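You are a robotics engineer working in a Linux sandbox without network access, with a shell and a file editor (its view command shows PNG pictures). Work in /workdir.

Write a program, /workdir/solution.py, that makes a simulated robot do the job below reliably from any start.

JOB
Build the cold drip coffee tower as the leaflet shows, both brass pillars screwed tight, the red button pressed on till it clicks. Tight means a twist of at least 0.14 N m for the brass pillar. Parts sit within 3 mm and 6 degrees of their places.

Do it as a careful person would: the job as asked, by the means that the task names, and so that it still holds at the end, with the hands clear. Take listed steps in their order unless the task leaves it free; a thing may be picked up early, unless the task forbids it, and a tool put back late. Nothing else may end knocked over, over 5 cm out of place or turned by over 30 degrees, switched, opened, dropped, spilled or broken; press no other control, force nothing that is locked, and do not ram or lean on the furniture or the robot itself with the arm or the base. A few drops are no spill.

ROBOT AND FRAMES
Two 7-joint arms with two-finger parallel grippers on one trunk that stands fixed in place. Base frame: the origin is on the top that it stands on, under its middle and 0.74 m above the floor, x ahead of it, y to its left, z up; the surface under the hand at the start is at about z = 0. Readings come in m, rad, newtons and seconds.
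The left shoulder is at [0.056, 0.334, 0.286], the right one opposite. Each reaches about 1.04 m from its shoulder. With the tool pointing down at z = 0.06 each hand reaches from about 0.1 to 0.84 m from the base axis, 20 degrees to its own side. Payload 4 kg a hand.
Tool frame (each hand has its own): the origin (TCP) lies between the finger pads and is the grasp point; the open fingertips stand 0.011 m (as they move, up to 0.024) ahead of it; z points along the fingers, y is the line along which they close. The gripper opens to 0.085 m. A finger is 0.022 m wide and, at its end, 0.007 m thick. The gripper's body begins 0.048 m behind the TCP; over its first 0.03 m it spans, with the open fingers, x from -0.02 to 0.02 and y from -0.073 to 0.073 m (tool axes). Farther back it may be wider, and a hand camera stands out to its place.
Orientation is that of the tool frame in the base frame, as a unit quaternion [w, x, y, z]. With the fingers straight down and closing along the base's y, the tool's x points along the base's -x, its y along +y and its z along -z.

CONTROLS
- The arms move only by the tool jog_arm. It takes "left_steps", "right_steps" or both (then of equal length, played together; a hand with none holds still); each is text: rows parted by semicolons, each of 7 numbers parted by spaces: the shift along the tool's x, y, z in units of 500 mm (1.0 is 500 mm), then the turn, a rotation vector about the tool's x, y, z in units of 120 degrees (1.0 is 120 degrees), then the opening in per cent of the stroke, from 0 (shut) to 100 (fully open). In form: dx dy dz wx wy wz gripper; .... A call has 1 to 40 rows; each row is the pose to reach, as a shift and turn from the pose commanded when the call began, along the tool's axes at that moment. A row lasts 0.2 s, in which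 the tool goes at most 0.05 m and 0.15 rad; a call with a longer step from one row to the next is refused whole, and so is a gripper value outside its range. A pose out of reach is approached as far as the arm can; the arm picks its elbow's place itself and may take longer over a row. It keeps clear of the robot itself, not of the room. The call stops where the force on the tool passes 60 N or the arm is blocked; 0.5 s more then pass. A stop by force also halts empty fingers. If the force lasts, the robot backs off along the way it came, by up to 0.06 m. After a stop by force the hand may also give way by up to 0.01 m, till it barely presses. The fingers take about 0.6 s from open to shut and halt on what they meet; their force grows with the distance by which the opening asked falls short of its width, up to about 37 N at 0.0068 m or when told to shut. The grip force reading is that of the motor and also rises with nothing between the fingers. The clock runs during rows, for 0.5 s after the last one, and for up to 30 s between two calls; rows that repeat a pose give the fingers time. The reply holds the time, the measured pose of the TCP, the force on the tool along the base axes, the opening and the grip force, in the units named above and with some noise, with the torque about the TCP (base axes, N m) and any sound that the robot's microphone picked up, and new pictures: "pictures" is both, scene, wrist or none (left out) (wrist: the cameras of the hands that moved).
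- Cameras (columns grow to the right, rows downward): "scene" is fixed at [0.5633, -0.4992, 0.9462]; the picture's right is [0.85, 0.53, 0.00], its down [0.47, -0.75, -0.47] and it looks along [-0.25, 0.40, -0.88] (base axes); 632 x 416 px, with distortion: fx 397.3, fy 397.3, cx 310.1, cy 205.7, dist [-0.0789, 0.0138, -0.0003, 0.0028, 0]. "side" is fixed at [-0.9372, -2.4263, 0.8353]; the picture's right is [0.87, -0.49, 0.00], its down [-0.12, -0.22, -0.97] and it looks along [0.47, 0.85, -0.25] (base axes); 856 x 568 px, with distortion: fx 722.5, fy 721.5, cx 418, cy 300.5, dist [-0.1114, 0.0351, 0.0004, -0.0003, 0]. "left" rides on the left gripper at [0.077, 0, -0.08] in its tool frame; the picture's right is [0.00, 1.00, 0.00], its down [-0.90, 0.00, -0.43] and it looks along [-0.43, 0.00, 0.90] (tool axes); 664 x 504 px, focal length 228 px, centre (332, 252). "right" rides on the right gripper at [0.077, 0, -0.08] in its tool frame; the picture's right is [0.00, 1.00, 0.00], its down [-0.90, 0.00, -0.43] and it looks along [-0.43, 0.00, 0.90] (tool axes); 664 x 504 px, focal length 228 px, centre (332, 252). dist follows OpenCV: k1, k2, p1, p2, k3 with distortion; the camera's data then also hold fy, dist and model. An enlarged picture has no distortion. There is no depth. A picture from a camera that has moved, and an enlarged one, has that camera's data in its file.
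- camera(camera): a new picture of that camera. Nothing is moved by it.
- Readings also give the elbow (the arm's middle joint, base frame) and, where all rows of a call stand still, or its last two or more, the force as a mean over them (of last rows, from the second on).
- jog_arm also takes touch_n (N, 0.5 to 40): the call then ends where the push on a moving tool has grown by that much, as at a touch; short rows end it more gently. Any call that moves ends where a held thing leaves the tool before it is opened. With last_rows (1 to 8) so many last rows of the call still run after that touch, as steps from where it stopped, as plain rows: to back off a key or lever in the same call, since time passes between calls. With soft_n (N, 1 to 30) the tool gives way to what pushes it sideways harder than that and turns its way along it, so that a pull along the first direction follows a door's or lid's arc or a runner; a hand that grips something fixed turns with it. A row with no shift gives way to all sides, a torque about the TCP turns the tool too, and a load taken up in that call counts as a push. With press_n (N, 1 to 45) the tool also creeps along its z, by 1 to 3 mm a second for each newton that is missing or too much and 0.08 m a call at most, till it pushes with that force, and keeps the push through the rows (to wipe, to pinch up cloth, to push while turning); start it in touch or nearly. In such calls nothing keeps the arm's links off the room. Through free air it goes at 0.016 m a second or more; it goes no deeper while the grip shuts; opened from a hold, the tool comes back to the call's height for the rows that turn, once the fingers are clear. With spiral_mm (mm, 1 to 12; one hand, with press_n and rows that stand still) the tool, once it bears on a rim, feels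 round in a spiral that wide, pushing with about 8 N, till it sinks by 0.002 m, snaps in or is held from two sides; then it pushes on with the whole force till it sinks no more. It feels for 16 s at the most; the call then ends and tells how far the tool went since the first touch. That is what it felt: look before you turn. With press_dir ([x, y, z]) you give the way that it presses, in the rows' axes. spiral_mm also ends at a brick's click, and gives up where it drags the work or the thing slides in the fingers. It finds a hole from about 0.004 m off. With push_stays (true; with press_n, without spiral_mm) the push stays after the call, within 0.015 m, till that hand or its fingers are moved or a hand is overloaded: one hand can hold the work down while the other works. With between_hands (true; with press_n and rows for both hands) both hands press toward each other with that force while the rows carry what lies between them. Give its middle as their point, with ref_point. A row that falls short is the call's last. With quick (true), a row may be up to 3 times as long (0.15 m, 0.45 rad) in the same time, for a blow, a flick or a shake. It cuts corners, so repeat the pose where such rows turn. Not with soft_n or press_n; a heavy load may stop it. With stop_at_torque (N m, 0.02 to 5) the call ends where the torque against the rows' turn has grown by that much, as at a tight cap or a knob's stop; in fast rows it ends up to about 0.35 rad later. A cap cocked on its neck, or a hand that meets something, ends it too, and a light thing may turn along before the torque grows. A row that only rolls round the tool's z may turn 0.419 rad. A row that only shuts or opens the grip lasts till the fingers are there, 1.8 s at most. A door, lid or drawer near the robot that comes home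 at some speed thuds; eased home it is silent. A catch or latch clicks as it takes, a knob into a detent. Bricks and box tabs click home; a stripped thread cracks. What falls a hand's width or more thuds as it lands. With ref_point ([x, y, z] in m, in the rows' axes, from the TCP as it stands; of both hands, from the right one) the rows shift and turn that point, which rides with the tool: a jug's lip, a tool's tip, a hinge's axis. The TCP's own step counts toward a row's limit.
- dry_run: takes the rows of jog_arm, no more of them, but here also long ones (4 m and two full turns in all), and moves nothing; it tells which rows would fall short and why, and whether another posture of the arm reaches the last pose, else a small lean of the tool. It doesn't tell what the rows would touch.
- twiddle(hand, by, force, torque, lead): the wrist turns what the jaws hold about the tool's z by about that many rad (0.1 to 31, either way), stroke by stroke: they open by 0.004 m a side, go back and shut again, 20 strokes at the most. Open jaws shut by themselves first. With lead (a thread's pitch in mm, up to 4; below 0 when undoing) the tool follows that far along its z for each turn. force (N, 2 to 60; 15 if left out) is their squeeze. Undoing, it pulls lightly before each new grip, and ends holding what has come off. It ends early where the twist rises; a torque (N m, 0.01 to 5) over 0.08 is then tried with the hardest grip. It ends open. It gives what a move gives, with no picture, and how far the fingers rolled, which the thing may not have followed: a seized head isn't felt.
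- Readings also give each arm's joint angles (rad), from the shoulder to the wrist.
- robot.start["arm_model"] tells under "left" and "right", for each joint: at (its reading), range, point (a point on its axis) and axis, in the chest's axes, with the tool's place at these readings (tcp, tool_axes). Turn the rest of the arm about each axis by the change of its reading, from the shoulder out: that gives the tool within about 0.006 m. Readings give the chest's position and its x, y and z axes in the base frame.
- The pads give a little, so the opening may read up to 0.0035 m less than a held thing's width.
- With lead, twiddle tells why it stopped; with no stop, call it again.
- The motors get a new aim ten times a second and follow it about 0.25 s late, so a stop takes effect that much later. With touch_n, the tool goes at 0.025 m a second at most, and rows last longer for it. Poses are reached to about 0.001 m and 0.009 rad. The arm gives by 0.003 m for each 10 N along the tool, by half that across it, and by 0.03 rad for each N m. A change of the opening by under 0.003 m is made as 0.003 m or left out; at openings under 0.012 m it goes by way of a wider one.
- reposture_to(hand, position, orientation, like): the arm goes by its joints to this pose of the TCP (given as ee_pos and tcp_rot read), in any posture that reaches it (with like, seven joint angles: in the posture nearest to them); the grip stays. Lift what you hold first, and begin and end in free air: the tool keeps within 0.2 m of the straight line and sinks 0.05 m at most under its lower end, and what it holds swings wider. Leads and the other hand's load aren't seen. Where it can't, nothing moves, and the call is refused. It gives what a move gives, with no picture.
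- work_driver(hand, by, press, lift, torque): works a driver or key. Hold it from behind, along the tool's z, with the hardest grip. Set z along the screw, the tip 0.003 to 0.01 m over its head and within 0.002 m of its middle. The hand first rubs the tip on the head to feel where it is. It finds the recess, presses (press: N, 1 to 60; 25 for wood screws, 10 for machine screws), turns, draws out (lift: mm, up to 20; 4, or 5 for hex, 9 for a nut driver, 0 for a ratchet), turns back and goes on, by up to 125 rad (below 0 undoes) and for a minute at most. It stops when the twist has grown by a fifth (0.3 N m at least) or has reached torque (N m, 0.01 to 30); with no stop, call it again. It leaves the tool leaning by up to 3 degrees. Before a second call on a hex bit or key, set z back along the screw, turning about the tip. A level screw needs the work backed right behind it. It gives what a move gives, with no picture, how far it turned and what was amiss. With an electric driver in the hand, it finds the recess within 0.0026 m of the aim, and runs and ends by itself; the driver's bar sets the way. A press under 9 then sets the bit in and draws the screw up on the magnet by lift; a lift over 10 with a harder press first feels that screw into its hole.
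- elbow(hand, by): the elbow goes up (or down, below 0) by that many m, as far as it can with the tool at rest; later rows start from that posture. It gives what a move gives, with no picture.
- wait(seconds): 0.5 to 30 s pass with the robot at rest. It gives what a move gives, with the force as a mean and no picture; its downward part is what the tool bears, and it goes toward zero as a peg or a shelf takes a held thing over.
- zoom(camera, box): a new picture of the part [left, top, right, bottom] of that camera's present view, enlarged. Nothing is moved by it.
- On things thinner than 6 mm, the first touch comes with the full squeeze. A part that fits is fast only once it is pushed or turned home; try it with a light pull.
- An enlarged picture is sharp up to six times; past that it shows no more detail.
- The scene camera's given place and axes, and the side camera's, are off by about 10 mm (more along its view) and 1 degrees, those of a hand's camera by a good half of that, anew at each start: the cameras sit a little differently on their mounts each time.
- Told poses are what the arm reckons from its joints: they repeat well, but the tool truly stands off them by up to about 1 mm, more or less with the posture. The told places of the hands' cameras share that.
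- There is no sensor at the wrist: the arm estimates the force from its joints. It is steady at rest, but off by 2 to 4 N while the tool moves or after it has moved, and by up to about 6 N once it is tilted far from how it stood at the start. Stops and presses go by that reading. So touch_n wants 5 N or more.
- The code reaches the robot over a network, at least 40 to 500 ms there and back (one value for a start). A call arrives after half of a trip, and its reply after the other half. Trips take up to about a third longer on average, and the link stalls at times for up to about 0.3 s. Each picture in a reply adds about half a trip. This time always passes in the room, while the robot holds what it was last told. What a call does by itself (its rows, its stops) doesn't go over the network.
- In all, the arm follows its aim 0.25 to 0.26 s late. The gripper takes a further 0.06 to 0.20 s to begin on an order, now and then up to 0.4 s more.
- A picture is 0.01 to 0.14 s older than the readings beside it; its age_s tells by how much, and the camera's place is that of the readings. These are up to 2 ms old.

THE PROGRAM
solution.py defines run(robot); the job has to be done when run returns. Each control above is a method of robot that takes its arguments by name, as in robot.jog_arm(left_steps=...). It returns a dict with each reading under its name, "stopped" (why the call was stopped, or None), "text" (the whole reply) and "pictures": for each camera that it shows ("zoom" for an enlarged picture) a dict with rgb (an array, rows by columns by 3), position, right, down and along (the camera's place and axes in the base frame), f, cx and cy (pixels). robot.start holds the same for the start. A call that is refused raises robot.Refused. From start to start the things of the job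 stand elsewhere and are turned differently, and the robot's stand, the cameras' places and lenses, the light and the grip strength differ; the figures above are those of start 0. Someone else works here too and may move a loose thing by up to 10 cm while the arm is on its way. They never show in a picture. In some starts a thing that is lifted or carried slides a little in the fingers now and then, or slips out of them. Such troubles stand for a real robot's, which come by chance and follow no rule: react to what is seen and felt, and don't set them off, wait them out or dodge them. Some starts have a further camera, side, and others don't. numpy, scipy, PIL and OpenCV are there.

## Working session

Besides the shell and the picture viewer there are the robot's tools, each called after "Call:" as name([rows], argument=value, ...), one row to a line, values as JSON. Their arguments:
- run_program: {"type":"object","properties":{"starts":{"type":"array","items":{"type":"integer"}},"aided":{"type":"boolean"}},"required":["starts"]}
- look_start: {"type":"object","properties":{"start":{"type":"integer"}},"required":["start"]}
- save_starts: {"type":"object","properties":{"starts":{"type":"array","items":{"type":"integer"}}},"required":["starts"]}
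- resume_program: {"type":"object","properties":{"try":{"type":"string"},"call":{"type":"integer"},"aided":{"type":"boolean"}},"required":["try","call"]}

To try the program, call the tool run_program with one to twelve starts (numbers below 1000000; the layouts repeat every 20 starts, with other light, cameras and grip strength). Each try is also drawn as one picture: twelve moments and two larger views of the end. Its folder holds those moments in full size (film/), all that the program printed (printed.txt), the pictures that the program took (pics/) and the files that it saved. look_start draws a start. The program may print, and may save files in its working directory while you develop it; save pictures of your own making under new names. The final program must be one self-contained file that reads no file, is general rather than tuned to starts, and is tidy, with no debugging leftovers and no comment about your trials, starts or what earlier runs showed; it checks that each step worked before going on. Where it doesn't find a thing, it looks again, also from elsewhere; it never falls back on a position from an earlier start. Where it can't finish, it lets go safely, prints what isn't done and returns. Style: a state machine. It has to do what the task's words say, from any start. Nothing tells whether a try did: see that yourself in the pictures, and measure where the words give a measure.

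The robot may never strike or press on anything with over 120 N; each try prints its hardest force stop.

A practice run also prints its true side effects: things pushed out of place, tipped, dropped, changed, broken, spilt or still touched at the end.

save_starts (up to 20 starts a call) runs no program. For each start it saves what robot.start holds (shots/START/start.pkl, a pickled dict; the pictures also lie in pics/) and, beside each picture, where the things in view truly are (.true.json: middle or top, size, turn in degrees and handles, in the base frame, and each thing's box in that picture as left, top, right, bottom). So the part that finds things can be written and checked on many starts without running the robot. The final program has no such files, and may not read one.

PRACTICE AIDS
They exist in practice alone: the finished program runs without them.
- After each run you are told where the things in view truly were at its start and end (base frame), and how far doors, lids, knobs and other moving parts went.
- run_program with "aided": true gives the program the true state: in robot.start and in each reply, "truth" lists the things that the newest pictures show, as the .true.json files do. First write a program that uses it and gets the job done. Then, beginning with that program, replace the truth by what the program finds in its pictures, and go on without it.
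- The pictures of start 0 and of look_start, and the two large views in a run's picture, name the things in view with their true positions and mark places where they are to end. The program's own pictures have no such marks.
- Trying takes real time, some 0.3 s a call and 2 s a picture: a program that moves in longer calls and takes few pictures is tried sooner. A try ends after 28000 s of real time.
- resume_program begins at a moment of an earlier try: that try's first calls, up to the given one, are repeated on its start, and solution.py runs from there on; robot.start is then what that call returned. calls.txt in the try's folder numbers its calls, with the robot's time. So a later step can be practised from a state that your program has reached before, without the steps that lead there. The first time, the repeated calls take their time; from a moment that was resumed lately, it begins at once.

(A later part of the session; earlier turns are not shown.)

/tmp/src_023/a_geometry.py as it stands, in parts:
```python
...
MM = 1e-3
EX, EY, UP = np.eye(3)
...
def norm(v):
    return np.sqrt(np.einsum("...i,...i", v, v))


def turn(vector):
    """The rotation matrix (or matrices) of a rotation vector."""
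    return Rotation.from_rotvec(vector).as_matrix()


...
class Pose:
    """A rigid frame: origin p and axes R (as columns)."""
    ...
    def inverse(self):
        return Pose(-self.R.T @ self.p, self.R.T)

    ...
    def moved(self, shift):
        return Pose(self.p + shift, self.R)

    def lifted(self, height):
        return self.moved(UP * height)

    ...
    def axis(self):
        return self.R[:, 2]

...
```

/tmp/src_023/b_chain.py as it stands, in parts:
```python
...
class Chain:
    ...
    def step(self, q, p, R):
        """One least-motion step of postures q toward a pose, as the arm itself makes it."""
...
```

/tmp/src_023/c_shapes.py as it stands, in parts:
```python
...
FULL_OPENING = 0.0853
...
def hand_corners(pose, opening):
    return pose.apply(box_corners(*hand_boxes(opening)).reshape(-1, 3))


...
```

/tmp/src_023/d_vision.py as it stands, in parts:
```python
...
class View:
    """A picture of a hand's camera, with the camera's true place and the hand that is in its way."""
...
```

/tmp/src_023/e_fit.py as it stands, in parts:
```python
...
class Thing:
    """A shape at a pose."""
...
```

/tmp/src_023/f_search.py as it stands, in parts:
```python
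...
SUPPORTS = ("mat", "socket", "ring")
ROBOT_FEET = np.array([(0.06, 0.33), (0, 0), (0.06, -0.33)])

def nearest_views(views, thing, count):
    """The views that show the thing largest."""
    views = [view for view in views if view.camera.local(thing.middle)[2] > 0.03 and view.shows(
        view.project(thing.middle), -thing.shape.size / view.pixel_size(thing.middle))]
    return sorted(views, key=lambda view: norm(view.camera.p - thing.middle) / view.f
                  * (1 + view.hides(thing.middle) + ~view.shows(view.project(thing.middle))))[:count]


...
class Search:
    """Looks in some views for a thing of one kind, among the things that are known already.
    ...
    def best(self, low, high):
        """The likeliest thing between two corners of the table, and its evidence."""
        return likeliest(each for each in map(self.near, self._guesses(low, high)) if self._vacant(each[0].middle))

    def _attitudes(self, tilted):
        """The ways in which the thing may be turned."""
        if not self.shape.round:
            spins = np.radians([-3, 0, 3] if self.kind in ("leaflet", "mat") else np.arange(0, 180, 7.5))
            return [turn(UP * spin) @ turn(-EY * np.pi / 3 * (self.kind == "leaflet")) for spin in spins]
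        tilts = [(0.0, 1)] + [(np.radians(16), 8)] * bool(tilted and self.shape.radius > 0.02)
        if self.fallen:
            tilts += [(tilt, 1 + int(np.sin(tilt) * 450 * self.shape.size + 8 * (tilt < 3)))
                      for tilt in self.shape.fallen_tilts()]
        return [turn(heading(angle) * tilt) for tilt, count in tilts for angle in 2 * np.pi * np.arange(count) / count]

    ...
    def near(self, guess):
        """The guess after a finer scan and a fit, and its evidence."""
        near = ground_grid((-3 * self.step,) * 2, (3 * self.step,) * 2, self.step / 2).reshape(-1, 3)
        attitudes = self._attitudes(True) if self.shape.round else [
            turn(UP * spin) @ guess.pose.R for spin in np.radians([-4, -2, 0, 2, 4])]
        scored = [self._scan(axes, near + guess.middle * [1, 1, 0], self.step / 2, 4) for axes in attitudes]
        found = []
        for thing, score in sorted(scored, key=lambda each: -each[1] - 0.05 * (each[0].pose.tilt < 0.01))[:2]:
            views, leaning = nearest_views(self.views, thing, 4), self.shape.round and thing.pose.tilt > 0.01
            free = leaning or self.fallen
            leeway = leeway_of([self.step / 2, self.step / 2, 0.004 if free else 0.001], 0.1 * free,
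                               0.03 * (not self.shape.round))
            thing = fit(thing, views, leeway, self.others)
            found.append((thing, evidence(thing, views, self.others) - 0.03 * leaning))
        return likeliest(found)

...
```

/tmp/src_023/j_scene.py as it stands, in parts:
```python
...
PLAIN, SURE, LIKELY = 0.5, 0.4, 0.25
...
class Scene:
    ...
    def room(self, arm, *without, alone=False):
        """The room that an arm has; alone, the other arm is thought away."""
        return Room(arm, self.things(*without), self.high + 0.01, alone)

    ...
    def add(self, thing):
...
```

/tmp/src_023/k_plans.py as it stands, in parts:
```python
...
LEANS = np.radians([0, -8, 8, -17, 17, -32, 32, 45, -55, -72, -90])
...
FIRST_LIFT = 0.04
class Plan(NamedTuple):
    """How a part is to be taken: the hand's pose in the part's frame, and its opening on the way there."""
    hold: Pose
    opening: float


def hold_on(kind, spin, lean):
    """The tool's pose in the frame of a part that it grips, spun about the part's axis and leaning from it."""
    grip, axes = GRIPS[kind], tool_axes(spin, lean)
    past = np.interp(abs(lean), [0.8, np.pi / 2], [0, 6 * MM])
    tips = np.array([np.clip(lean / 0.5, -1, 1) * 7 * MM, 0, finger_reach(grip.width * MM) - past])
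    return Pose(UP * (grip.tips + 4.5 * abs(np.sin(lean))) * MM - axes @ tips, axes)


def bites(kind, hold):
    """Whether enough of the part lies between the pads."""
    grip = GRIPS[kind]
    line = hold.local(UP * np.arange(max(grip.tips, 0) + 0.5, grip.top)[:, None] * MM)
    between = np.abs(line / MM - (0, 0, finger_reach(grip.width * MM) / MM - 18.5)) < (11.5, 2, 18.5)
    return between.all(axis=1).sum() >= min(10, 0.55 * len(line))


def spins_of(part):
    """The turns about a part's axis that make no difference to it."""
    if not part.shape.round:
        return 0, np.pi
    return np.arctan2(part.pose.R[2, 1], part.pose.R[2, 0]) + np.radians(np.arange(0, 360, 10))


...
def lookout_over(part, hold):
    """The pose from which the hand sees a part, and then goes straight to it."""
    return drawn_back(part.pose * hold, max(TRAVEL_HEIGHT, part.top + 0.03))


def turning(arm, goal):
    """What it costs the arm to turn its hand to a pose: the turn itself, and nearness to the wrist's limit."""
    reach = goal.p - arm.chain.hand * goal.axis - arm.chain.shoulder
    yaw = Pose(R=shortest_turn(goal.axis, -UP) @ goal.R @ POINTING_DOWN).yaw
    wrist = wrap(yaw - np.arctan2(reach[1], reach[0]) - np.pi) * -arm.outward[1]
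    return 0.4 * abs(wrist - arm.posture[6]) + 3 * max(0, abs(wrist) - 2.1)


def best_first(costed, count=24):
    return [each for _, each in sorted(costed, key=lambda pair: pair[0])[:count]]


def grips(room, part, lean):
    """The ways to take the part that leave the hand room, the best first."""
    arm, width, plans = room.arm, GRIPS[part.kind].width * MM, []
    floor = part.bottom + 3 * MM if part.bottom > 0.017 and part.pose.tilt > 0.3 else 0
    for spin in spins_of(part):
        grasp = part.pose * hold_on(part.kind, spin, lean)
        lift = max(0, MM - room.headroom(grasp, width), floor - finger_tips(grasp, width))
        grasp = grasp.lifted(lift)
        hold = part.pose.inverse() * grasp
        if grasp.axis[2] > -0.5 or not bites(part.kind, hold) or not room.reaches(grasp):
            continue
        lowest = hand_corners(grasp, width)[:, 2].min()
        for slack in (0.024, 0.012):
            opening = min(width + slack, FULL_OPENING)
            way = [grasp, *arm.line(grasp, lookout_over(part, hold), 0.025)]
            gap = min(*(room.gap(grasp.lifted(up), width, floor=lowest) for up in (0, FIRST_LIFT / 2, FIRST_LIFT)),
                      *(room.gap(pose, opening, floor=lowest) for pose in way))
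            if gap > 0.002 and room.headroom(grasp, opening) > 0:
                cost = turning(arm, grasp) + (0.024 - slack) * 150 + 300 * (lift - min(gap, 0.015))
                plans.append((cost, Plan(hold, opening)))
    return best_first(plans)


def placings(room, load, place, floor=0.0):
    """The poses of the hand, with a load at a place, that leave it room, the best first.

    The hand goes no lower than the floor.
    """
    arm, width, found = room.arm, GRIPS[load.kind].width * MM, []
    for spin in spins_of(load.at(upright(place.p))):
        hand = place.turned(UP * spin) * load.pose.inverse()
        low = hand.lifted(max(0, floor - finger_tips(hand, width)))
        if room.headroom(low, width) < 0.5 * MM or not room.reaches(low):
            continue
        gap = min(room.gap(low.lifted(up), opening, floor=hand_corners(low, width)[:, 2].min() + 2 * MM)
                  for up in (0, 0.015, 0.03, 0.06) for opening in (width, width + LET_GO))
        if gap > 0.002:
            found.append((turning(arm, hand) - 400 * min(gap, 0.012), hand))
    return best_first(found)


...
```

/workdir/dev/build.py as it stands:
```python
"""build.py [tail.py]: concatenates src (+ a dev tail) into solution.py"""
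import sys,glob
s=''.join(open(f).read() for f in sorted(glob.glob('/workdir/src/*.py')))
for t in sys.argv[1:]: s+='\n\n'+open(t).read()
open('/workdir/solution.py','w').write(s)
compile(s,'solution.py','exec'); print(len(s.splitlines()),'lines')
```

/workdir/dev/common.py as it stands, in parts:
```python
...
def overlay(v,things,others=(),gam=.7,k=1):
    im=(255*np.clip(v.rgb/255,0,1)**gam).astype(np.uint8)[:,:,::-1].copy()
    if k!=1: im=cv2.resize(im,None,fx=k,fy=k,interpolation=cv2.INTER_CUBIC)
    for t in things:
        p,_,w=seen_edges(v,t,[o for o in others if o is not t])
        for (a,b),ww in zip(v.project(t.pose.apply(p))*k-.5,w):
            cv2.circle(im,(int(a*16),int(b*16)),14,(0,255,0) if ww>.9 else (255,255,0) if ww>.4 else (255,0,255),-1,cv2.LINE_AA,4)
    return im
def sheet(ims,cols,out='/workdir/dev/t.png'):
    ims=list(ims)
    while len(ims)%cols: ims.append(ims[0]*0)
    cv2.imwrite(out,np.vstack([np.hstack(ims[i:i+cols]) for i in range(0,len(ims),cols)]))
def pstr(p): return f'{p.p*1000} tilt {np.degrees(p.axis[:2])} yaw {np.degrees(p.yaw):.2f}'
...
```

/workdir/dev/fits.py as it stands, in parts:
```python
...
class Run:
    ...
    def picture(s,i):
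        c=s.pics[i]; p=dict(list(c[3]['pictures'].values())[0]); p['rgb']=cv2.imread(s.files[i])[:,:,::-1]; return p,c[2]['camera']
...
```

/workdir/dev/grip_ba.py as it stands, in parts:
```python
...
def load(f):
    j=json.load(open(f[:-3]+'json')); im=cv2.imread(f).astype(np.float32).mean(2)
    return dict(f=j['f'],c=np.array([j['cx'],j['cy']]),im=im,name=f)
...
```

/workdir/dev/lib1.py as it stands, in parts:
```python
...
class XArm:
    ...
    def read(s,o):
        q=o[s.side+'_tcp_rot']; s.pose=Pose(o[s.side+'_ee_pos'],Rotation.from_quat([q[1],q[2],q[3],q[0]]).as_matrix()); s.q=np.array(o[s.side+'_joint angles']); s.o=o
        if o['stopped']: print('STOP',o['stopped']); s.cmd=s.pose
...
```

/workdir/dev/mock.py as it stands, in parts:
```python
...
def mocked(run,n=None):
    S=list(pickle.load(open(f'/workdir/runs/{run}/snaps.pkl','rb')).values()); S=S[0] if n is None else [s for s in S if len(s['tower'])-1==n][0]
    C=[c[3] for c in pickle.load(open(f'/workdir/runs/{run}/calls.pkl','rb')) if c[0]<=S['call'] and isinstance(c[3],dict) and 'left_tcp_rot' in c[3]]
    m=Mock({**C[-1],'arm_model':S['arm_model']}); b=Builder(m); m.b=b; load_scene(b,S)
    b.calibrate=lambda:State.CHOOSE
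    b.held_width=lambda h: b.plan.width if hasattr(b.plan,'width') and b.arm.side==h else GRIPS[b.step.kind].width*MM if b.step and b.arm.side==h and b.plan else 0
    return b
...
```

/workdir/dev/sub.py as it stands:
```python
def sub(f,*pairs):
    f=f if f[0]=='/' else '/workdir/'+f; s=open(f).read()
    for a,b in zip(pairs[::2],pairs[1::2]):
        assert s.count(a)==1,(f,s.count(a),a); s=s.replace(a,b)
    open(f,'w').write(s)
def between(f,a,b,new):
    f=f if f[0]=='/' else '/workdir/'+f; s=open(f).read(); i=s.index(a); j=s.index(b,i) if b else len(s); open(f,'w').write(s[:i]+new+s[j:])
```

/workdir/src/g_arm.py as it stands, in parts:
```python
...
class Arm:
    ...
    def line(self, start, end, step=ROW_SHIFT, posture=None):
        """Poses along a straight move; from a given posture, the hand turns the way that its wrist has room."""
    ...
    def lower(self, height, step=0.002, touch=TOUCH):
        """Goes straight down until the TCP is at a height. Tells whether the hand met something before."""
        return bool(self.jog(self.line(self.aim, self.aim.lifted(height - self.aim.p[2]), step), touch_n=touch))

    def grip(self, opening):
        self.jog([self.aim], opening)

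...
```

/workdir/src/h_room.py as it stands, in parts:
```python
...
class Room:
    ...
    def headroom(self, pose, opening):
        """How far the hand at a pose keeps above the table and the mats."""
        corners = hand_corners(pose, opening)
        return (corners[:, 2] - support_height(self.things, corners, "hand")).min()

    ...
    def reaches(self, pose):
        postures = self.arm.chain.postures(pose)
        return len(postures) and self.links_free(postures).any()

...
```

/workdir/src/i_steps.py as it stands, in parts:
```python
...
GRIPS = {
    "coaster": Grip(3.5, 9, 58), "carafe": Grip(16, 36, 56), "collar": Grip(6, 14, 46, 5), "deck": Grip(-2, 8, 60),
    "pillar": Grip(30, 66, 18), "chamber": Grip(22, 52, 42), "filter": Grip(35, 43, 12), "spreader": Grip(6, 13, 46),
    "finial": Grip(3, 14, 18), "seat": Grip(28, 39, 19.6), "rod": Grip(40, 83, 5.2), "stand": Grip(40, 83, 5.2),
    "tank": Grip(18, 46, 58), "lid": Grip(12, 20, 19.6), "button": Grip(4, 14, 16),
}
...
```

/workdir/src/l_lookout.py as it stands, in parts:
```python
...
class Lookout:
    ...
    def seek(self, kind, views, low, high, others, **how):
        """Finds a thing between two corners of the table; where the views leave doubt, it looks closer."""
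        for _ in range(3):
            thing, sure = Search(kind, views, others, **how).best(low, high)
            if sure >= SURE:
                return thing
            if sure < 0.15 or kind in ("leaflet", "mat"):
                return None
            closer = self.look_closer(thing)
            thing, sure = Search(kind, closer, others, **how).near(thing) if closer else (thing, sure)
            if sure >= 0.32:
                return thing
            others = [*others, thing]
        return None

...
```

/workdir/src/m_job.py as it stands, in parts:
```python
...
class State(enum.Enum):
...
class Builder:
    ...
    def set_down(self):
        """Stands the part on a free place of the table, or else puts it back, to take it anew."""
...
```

View /workdir/dev/t.png

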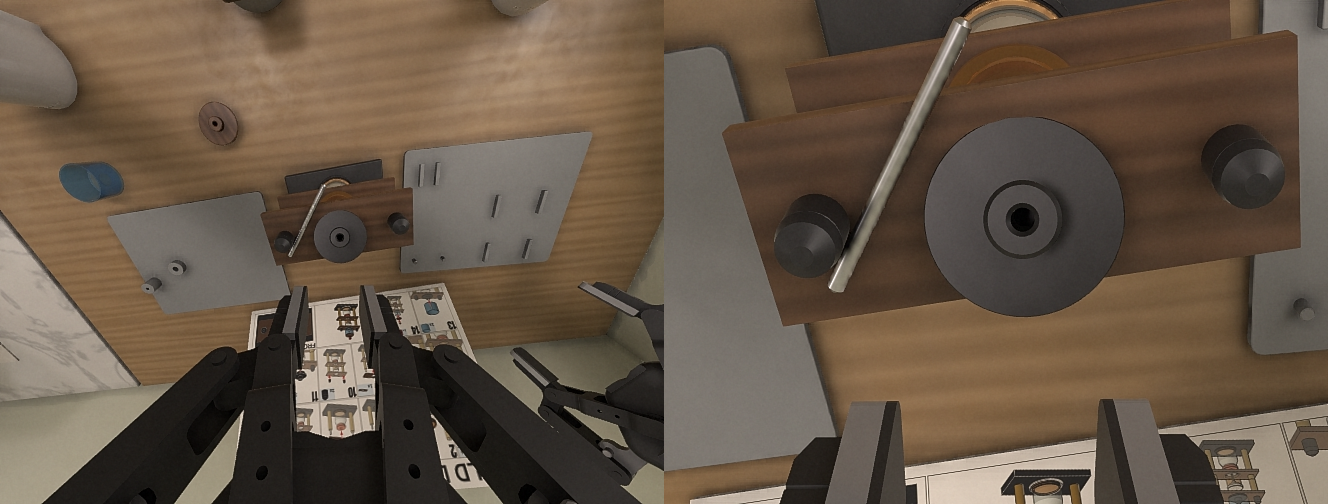

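```bash
cd /workdir; python3 - <<'E'
exec(open('/workdir/dev/sub.py').read())
sub('src/k_plans.py','''    """How a part is to be taken: the hand's pose in the part's frame, and its opening on the way there."""
    hold: Pose
''','''    """How a part is to be taken: the hand's pose in the part's frame, its lean, and its opening on the way there."""
    hold: Pose
    lean: float
''')
between('src/k_plans.py','def grips(','def placings(','''def grips(room, part, lean, misses=()):
    """The ways to take the part that leave the hand room, the best first; those like an earlier miss come late."""
    def floor(pose):
        return hand_corners(pose, width)[:, 2].min() - MM

    arm, width, plans = room.arm, GRIPS[part.kind].width * MM, []
    for spin, along in itertools.product(spins_of(part), (0,) if part.shape.round else (0, -0.03, 0.03, -0.062, 0.062)):
        grasp = part.pose * hold_on(part.kind, spin, lean).moved(EX * along)
        lifts = max(0, MM - room.headroom(grasp, width)) + np.arange(7) * MM if grasp.axis[2] < -0.5 else ()
        lift = next((up for up in lifts if room.gap(grasp.lifted(up), width, floor=floor(grasp) + up) > 0.002), None)
        if lift is None:
            continue
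        grasp = grasp.lifted(lift)
        hold = part.pose.inverse() * grasp
        if not bites(part.kind, hold.moved(-EX * along)) or not room.reaches(grasp):
            continue
        missed = sum(tried is arm and abs(plan.hold.R[:, 1] @ hold.R[:, 1]) > 0.9
                     and abs((plan.hold.p - hold.p) @ hold.R[:, 0]) < 0.02 for tried, plan in misses)
        for slack in (0.024, 0.012):
            opening = min(width + slack, FULL_OPENING)
            way = [grasp, *arm.line(grasp, lookout_over(part, hold), 0.025)]
            gap = min(*(room.gap(grasp.lifted(up), width, floor=floor(grasp)) for up in (0, FIRST_LIFT / 2, FIRST_LIFT)),
                      *(room.gap(pose, opening, floor=floor(grasp)) for pose in way))
            if gap > 0.002 and room.headroom(grasp, opening) > 0:
                cost = turning(arm, grasp) + 150 * (0.024 - slack + abs(along)) + 300 * (lift - min(gap, 0.015))
                plans.append((cost + 5 * missed, Plan(hold, lean, opening)))
    return best_first(plans)


''')
sub('src/f_search.py','''        tilts = [(0.0, 1)] + [(np.radians(16), 8)] * bool(tilted and self.shape.radius > 0.02)
''','''        tilts = [(0.0, 1)] + [(0.28, 8), (0.52, 12)][:(tilted and self.shape.radius > 0.02) * (1 + self.fallen)]
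''','''        attitudes = self._attitudes(True) if self.shape.round else [
            turn(UP * spin) @ guess.pose.R for spin in np.radians([-4, -2, 0, 2, 4])]
''','''        rests = [turn(UP * guess.pose.yaw) @ turn(tilt) for tilt in BOARD_TILTS] if self.fallen else [guess.pose.R]
        attitudes = self._attitudes(True) if self.shape.round else [
            turn(UP * spin) @ rest for spin in np.radians([-4, -2, 0, 2, 4]) for rest in rests]
''','''            views, leaning = nearest_views(self.views, thing, 4), self.shape.round and thing.pose.tilt > 0.01
''','''            views = nearest_views(self.views, thing, 4)
            leaning = (self.shape.round or self.fallen) and thing.pose.tilt > 0.01
''','''ROBOT_FEET = ''','''BOARD_TILTS = [*(EX * roll for roll in np.radians(np.arange(-40, 41, 10))), *(EY * pitch for pitch in (-0.12, 0.12))]
ROBOT_FEET = ''')
sub('src/l_lookout.py','''            if sure >= SURE:
                return thing
''','''            if sure >= (0.6 if how.get("fallen") else SURE):
                return thing
''')
E
python3 dev/build.py; sed -n 1,200p dev/mock_all.py; tail -12 dev/mock.py; cat > /tmp/s68.py <<'E'
exec(open('/workdir/dev/fits.py').read())
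R=Run('023_start68'); S=list(pickle.load(open(R.d+'/snaps.pkl','rb')).values())[-1]
T=lambda k,p,R:Thing(k,Pose(p,R)); things=[T(*t) for t in S['fixed']+S['loose']+list(S['tower'].values())]
things=[t for t in things if not(t.kind=='deck' and t.pose.p[1]<0)]
V=[]
for i in range(len(R.pics)-4,len(R.pics)):
    p,side=R.picture(i); V.append(View(p,R.mount[side],gain=R.gain[side]))
t,e=Search('deck',V,things,True).best(np.array([.05,-.2]),np.array([.37,.12])); print(pstr(t.pose),e)
pickle.dump((t.pose.p,t.pose.R),open('/tmp/deck68.pkl','wb'))
sheet([overlay(v,[t],things) for v in V[1::2]],2)
E
python3 /tmp/s68.py
```

```text
2234 lines
"""mock_all.py [runs..]: plans every layout"""
import sys; _A=sys.argv[1:]
exec(open('/workdir/dev/mock.py').read())
RUNS=_A or ['013_start0']+[r.split('/')[-1] for r in sorted(glob.glob('/workdir/runs/02[01]_start*'))]+[f'019_start{i}' for i in(2,5,9,16)]
import io,contextlib,multiprocessing as mp
def one(r):
    f=io.StringIO(); t0=time.process_time()
    with contextlib.redirect_stdout(f):
        b=mocked(r,0); b.run()
    L=f.getvalue().split('\n'); odd=[l.strip() for l in L if l and not(l.startswith('  ') and 'lean 0 -> ' in l and ('LOCATE' in l or 'ALIGN' in l))]
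    return f'{r} rows {b.robot.rows} cpu {time.process_time()-t0:.0f}: '+' | '.join(odd).replace('approach ','a:').replace('carry ','c:').replace(' -> LOCATE','').replace(' -> ALIGN','').replace(' yaw ',' y').replace(' lean ',' L').replace(' left',' l').replace(' right',' r').replace('The tower is built.','OK')
with mp.Pool(2) as p:
    for o in p.imap(one,RUNS): print(o,flush=True)
Lookout.measure_part=lambda *a:None

def _logged(name):
    g=getattr(Builder,name)
    def f(b):
        t0=time.process_time(); o=g(b); dt=time.process_time()-t0
        if name in('approach','carry','set_down','recover','search') and globals().get('VERBOSE',1):
            print(f'  {name} {b.step.name} {b.arm.side} yaw {np.degrees(Pose(R=shortest_turn(b.arm.pose.axis,-UP)@b.arm.pose.R@POINTING_DOWN).yaw):.0f} lean {np.degrees(np.pi-b.arm.pose.tilt):.0f} -> {o.name} [{dt:.1f}s]')
        return o
    setattr(Builder,name,f)
for _s in State:
    if _s is not State.DONE: _logged(_s.name.lower())
[212.673 -37.771   9.444] tilt [  1.129 -19.31 ] yaw 3.41 0.6595792109327184
```

View /workdir/dev/t.png

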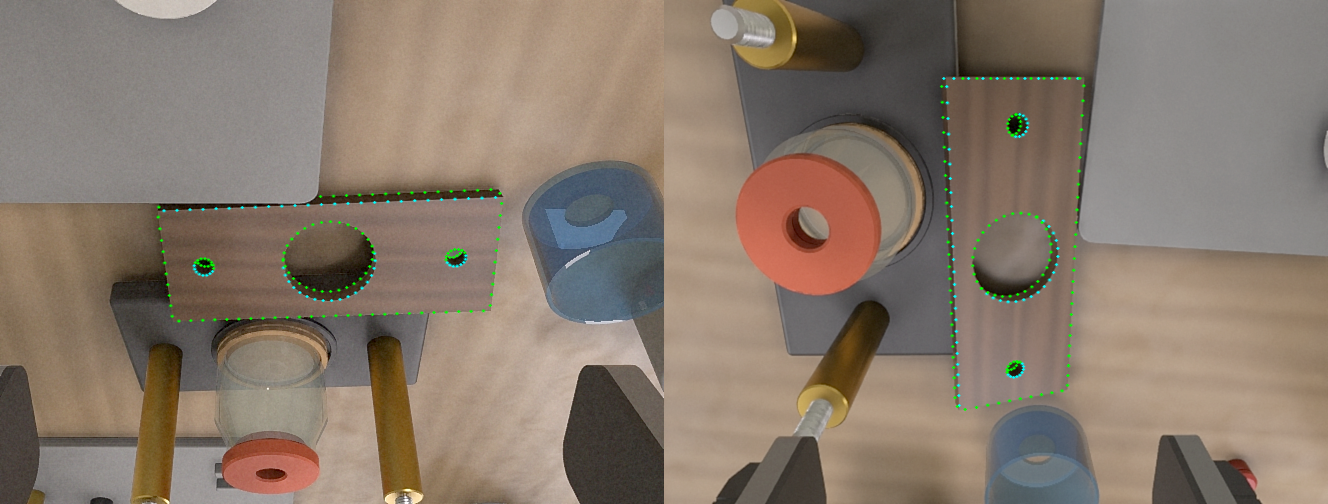

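```bash
cd /workdir; sed -i 's/^Lookout.measure_part=lambda \*a:None/Lookout.measure_part=lambda *a:True/' dev/mock.py; cat > dev/tail_drop.py <<'E'
# ======== dev only: forced drops ========
import random, os
_NAMES={'coaster':'coaster','carafe':'glass carafe','collar':'collar','deck':'deck','finial':'finial','chamber':'chamber','filter':'filter','spreader':'spreader','seat':'seat','rod':'rod','tank':'water tank','lid':'lid','pillar':'brass pillar','button':'button'}
_SKIP={'coaster':['carafe','collar'],'carafe':['collar'],'chamber':['filter','spreader'],'seat':['rod','tank','lid','button'],'rod':['lid','button'],'tank':['lid','button'],'lid':['button']}
_D=dict(step=None,row=None,state=None,truth=[],dropped=False); _get=Rec.__getattr__
def _getattr(s,n):
    g=_get(s,n)
    def f(**k):
        b=_B[0]; hit=False
        if n=='jog_arm' and b.arm.load and _D['row'] is not None and _D['state'] in('pick','carry') and b.arm.side+'_steps' in k:
            key=b.arm.side+'_steps'; rows=[r.split() for r in k[key].split(';')]
            if isinstance(_D['row'],float) and _D['state']=='carry': _D['row']=int(_D['row']*len(rows))
            if isinstance(_D['row'],int):
                if _D['row']<len(rows):
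                    i=_D['row']; rows=(rows+rows[-1:]*2)[:min(40,i+3)]
                    rows=[r if j<i else r[:6]+[str(min(100,(b.arm.opening+.008)/FULL_OPENING*100))] for j,r in enumerate(rows)]
                    k={**k,key:';'.join(' '.join(r) for r in rows)}; hit=True; _D['row']=None; _D['dropped']=True
                else: _D['row']-=len(rows)
        o=g(**k)
        if hit: o={**o,'stopped':'the held thing left the tool'}; log(f'  DROP {b.step.name} #{s.n} {_D["state"]} row {i} at {_mm(o[b.arm.side+"_ee_pos"])}')
        if o.get('truth') and b.step and n in('zoom','camera'):
            t=[(tuple(np.round(np.array(t['centre'])*1000).astype(int).tolist()),t.get('tilt'),t.get('yaw')) for t in o['truth'] if _NAMES[b.step.kind] in t['name'] and 'centre' in t]
            if t and t!=_D['truth'] and _D['dropped'] and not b.arm.load: log('  TRUTH',t)
            _D['truth']=t or _D['truth']
        return o
    return f
Rec.__getattr__=_getattr
def _dstate(name):
    g=getattr(Builder,name)
    def f(b):
        global STEPS
        _D['state']=name
        if name=='finish' and b.step and b.step.name not in b.scene.tower:
            log('OUTCOME',b.step.name,'FAILED',_D['truth'])
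            if b.step.kind not in('deck','pillar'):
                STEPS=tuple(s for s in STEPS if s is not b.step and s.name not in _SKIP.get(b.step.name,()))
                if b.arm.load:
                    try: b.set_down()
                    except Trouble: b.arm.load=None; b.arm.grip(FULL_OPENING)
                b.tries=-1; b.scene.lost_at=None; b.step=None; _D['step']=None
                return State.CHOOSE
        o=g(b)
        if name=='choose' and b.step is not _D['step']:
            if _D['step']: log('OUTCOME',_D['step'].name,'ok' if _D['dropped'] else 'plain')
            _D.update(step=b.step,dropped=False,truth=[],row=None if random.random()>DROP.get(b.step.kind,DROP['*']) else random.randint(1,6) if random.random()<.55 else random.random())
        return o
    setattr(Builder,name,f)
for _s in State:
    if _s is not State.DONE: _dstate(_s.name.lower())
E
echo "DROP={'*':1.0,'deck':.8,'pillar':.7}" > /tmp/dropcfg.py
python3 - <<'E'
import pickle,glob,json
print(json.load(open(glob.glob('/workdir/shots/0/pics/*.true.json')[0]))['things'][0])
E
cat > /tmp/m68.py <<'E'
exec(open('/workdir/dev/mock.py').read())
b=mocked('023_start68',3); d=[t for t in b.scene.loose if t.kind=='deck']; d=min(d,key=lambda t:norm(t.pose.p-[.3247,.3698,.016])); b.scene.loose=[t for t in b.scene.loose if t.kind!='deck']
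b.scene.add(Thing('deck',Pose(*pickle.load(open('/tmp/deck68.pkl','rb'))))); part=b.scene.loose[-1]
for arm in b.arms:
    print([len(grips(b.scene.room(arm,part,alone=True),part,l)) for l in LEANS])
E
python3 /tmp/m68.py; OMP_NUM_THREADS=1 timeout 560 python3 dev/mock_all.py | cut -c1-250
```

```text
{'name': 'drip tower base', 'centre': [0.299, 0.06, 0.061], 'size': [0.16, 0.09, 0.121], 'yaw': -89.0, 'tilt': 0, 'foot_top_z': [0.0, 0.121], 'box': [378, 306, 405, 339]}
[0, 0, 0, 0, 0, 0, 0, 0, 0, 0, 0]
[6, 0, 0, 0, 0, 0, 0, 0, 0, 0, 0]
013_start0 rows 1215 cpu 46: OK
020_start41 rows 1494 cpu 45: a:coaster l y-40 L8 [1.7s] | c:coaster l y80 L8 [0.6s] | a:lower deck l y87 L17 [0.5s] | c:lower deck l y-60 L17 [0.3s] | a:tank r y100 L32 [4.5s] | c:tank r y100 L32 -> SET_DOWN [4.8s] | set_down tank r y40 L32 -> CHOOS
020_start43 rows 1192 cpu 34: a:carafe l y-12 L16 [2.4s] | a:tank r y-148 L14 [2.4s] | OK
020_start44 rows 1215 cpu 36: a:carafe r y-40 L8 [1.7s] | c:carafe r y-20 L8 [0.4s] | a:chamber r y70 L55 [5.3s] | c:chamber r y-70 L55 [0.3s] | a:first finial l y-90 L8 [1.0s] | c:first finial l y-180 L8 [0.4s] | a:tank r y120 L8 [1.0s] | c:tank r y
020_start46 rows 1129 cpu 30: a:coaster l y20 L8 [1.1s] | c:coaster l y20 L8 [0.5s] | a:chamber r y90 L8 [1.2s] | c:chamber r y-170 L8 [0.5s] | a:second finial l y-20 L8 [1.5s] | c:second finial l y-120 L8 [0.4s] | a:tank r y60 L8 [0.8s] | c:tank r y
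020_start47 rows 1137 cpu 34: a:spreader r y93 L14 [1.4s] | a:tank r y30 L17 [0.7s] | c:tank r y-30 L17 [0.4s] | OK
020_start48 rows 1200 cpu 34: a:coaster l y40 L8 [1.1s] | c:coaster l y40 L8 [0.5s] | a:chamber r y50 L8 [1.0s] | c:chamber r y-140 L8 [0.5s] | a:tank l y160 L8 [4.7s] | c:tank l y-150 L8 [0.4s] | OK
020_start50 rows 1221 cpu 53: a:lower deck l y-83 L8 [0.8s] | c:lower deck l y155 L8 [0.2s] | a:second finial l y60 L8 [7.0s] | c:second finial l y-0 L8 [0.4s] | a:seat r y70 L8 [1.1s] | c:seat r y150 L8 [0.5s] | OK
020_start51 rows 1129 cpu 43: a:first finial l y-50 L17 [5.2s] | c:first finial l y-140 L17 [0.4s] | OK
021_start52 rows 1231 cpu 43: c:first finial r y-20 L0 -> SET_DOWN [1.4s] | first finial, set_down: the hand finds no way to put it down | recover first finial r y-20 L0 -> CARRY [0.0s] | a:tank r y40 L8 [1.1s] | c:tank r y139 L8 [0.4s] | a:button r 
021_start53 rows 1191 cpu 36: a:carafe r y170 L8 [1.5s] | c:carafe r y130 L8 [0.5s] | a:collar r y141 L18 [2.3s] | c:collar r y-130 L8 [0.5s] | MOCK: cannot follow l None | second pillar, align: the l arm stopped: mock | recover second pillar l y170 
021_start54 rows 1176 cpu 39: a:tank r y60 L8 [0.6s] | c:tank r y-30 L8 [0.3s] | OK
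021_start55 rows 1088 cpu 34: a:second finial l y130 L32 [2.7s] | c:second finial l y80 L32 [0.4s] | OK
021_start57 rows 1254 cpu 32: a:coaster l y60 L8 [1.3s] | c:coaster l y80 L8 [0.5s] | a:second finial l y-10 L8 [1.0s] | c:second finial l y-120 L8 [0.4s] | a:seat r y20 L32 [1.6s] | c:seat r y-160 L32 [0.6s] | OK
021_start58 rows 1182 cpu 36: a:carafe l y60 L8 [6.4s] | c:carafe l y90 L8 [0.5s] | OK
021_start59 rows 1178 cpu 33: a:coaster l y40 L8 [1.2s] | c:coaster l y40 L8 [0.5s] | a:lid r y146 L14 [1.4s] | OK
019_start2 rows 1481 cpu 34: a:carafe r y150 L8 [1.3s] | c:carafe r y140 L8 [0.5s] | a:lower deck l y91 L17 [0.4s] | c:lower deck l y1 L17 [0.2s] | a:first finial l y-70 L8 [0.9s] | c:first finial l y-150 L8 [0.5s] | a:second finial l y-30 L32 [3.3s]
019_start5 rows 1215 cpu 45: a:carafe r y148 L15 [2.4s] | a:chamber r y40 L17 [6.7s] | c:chamber r y40 L17 -> SET_DOWN [0.8s] | set_down chamber r y110 L17 -> CHOOSE [0.3s] | a:seat r y-0 L8 [1.9s] | c:seat r y-10 L8 [0.5s] | OK
019_start9 rows 1089 cpu 37: a:seat r y140 L8 [0.9s] | c:seat r y170 L8 [0.4s] | a:lid r y-179 L13 [1.5s] | OK
019_start16 rows 1215 cpu 41: a:carafe r y20 L8 [2.2s] | c:carafe r y-50 L8 [0.5s] | a:chamber l y110 L8 [6.7s] | c:chamber l y130 L8 [0.6s] | OK
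```

```bash
cd /workdir; cp -r src /tmp/src_024; python3 dev/build.py dev/tail_log.py /tmp/dropcfg.py dev/tail_drop.py
```

```text
2407 lines
```

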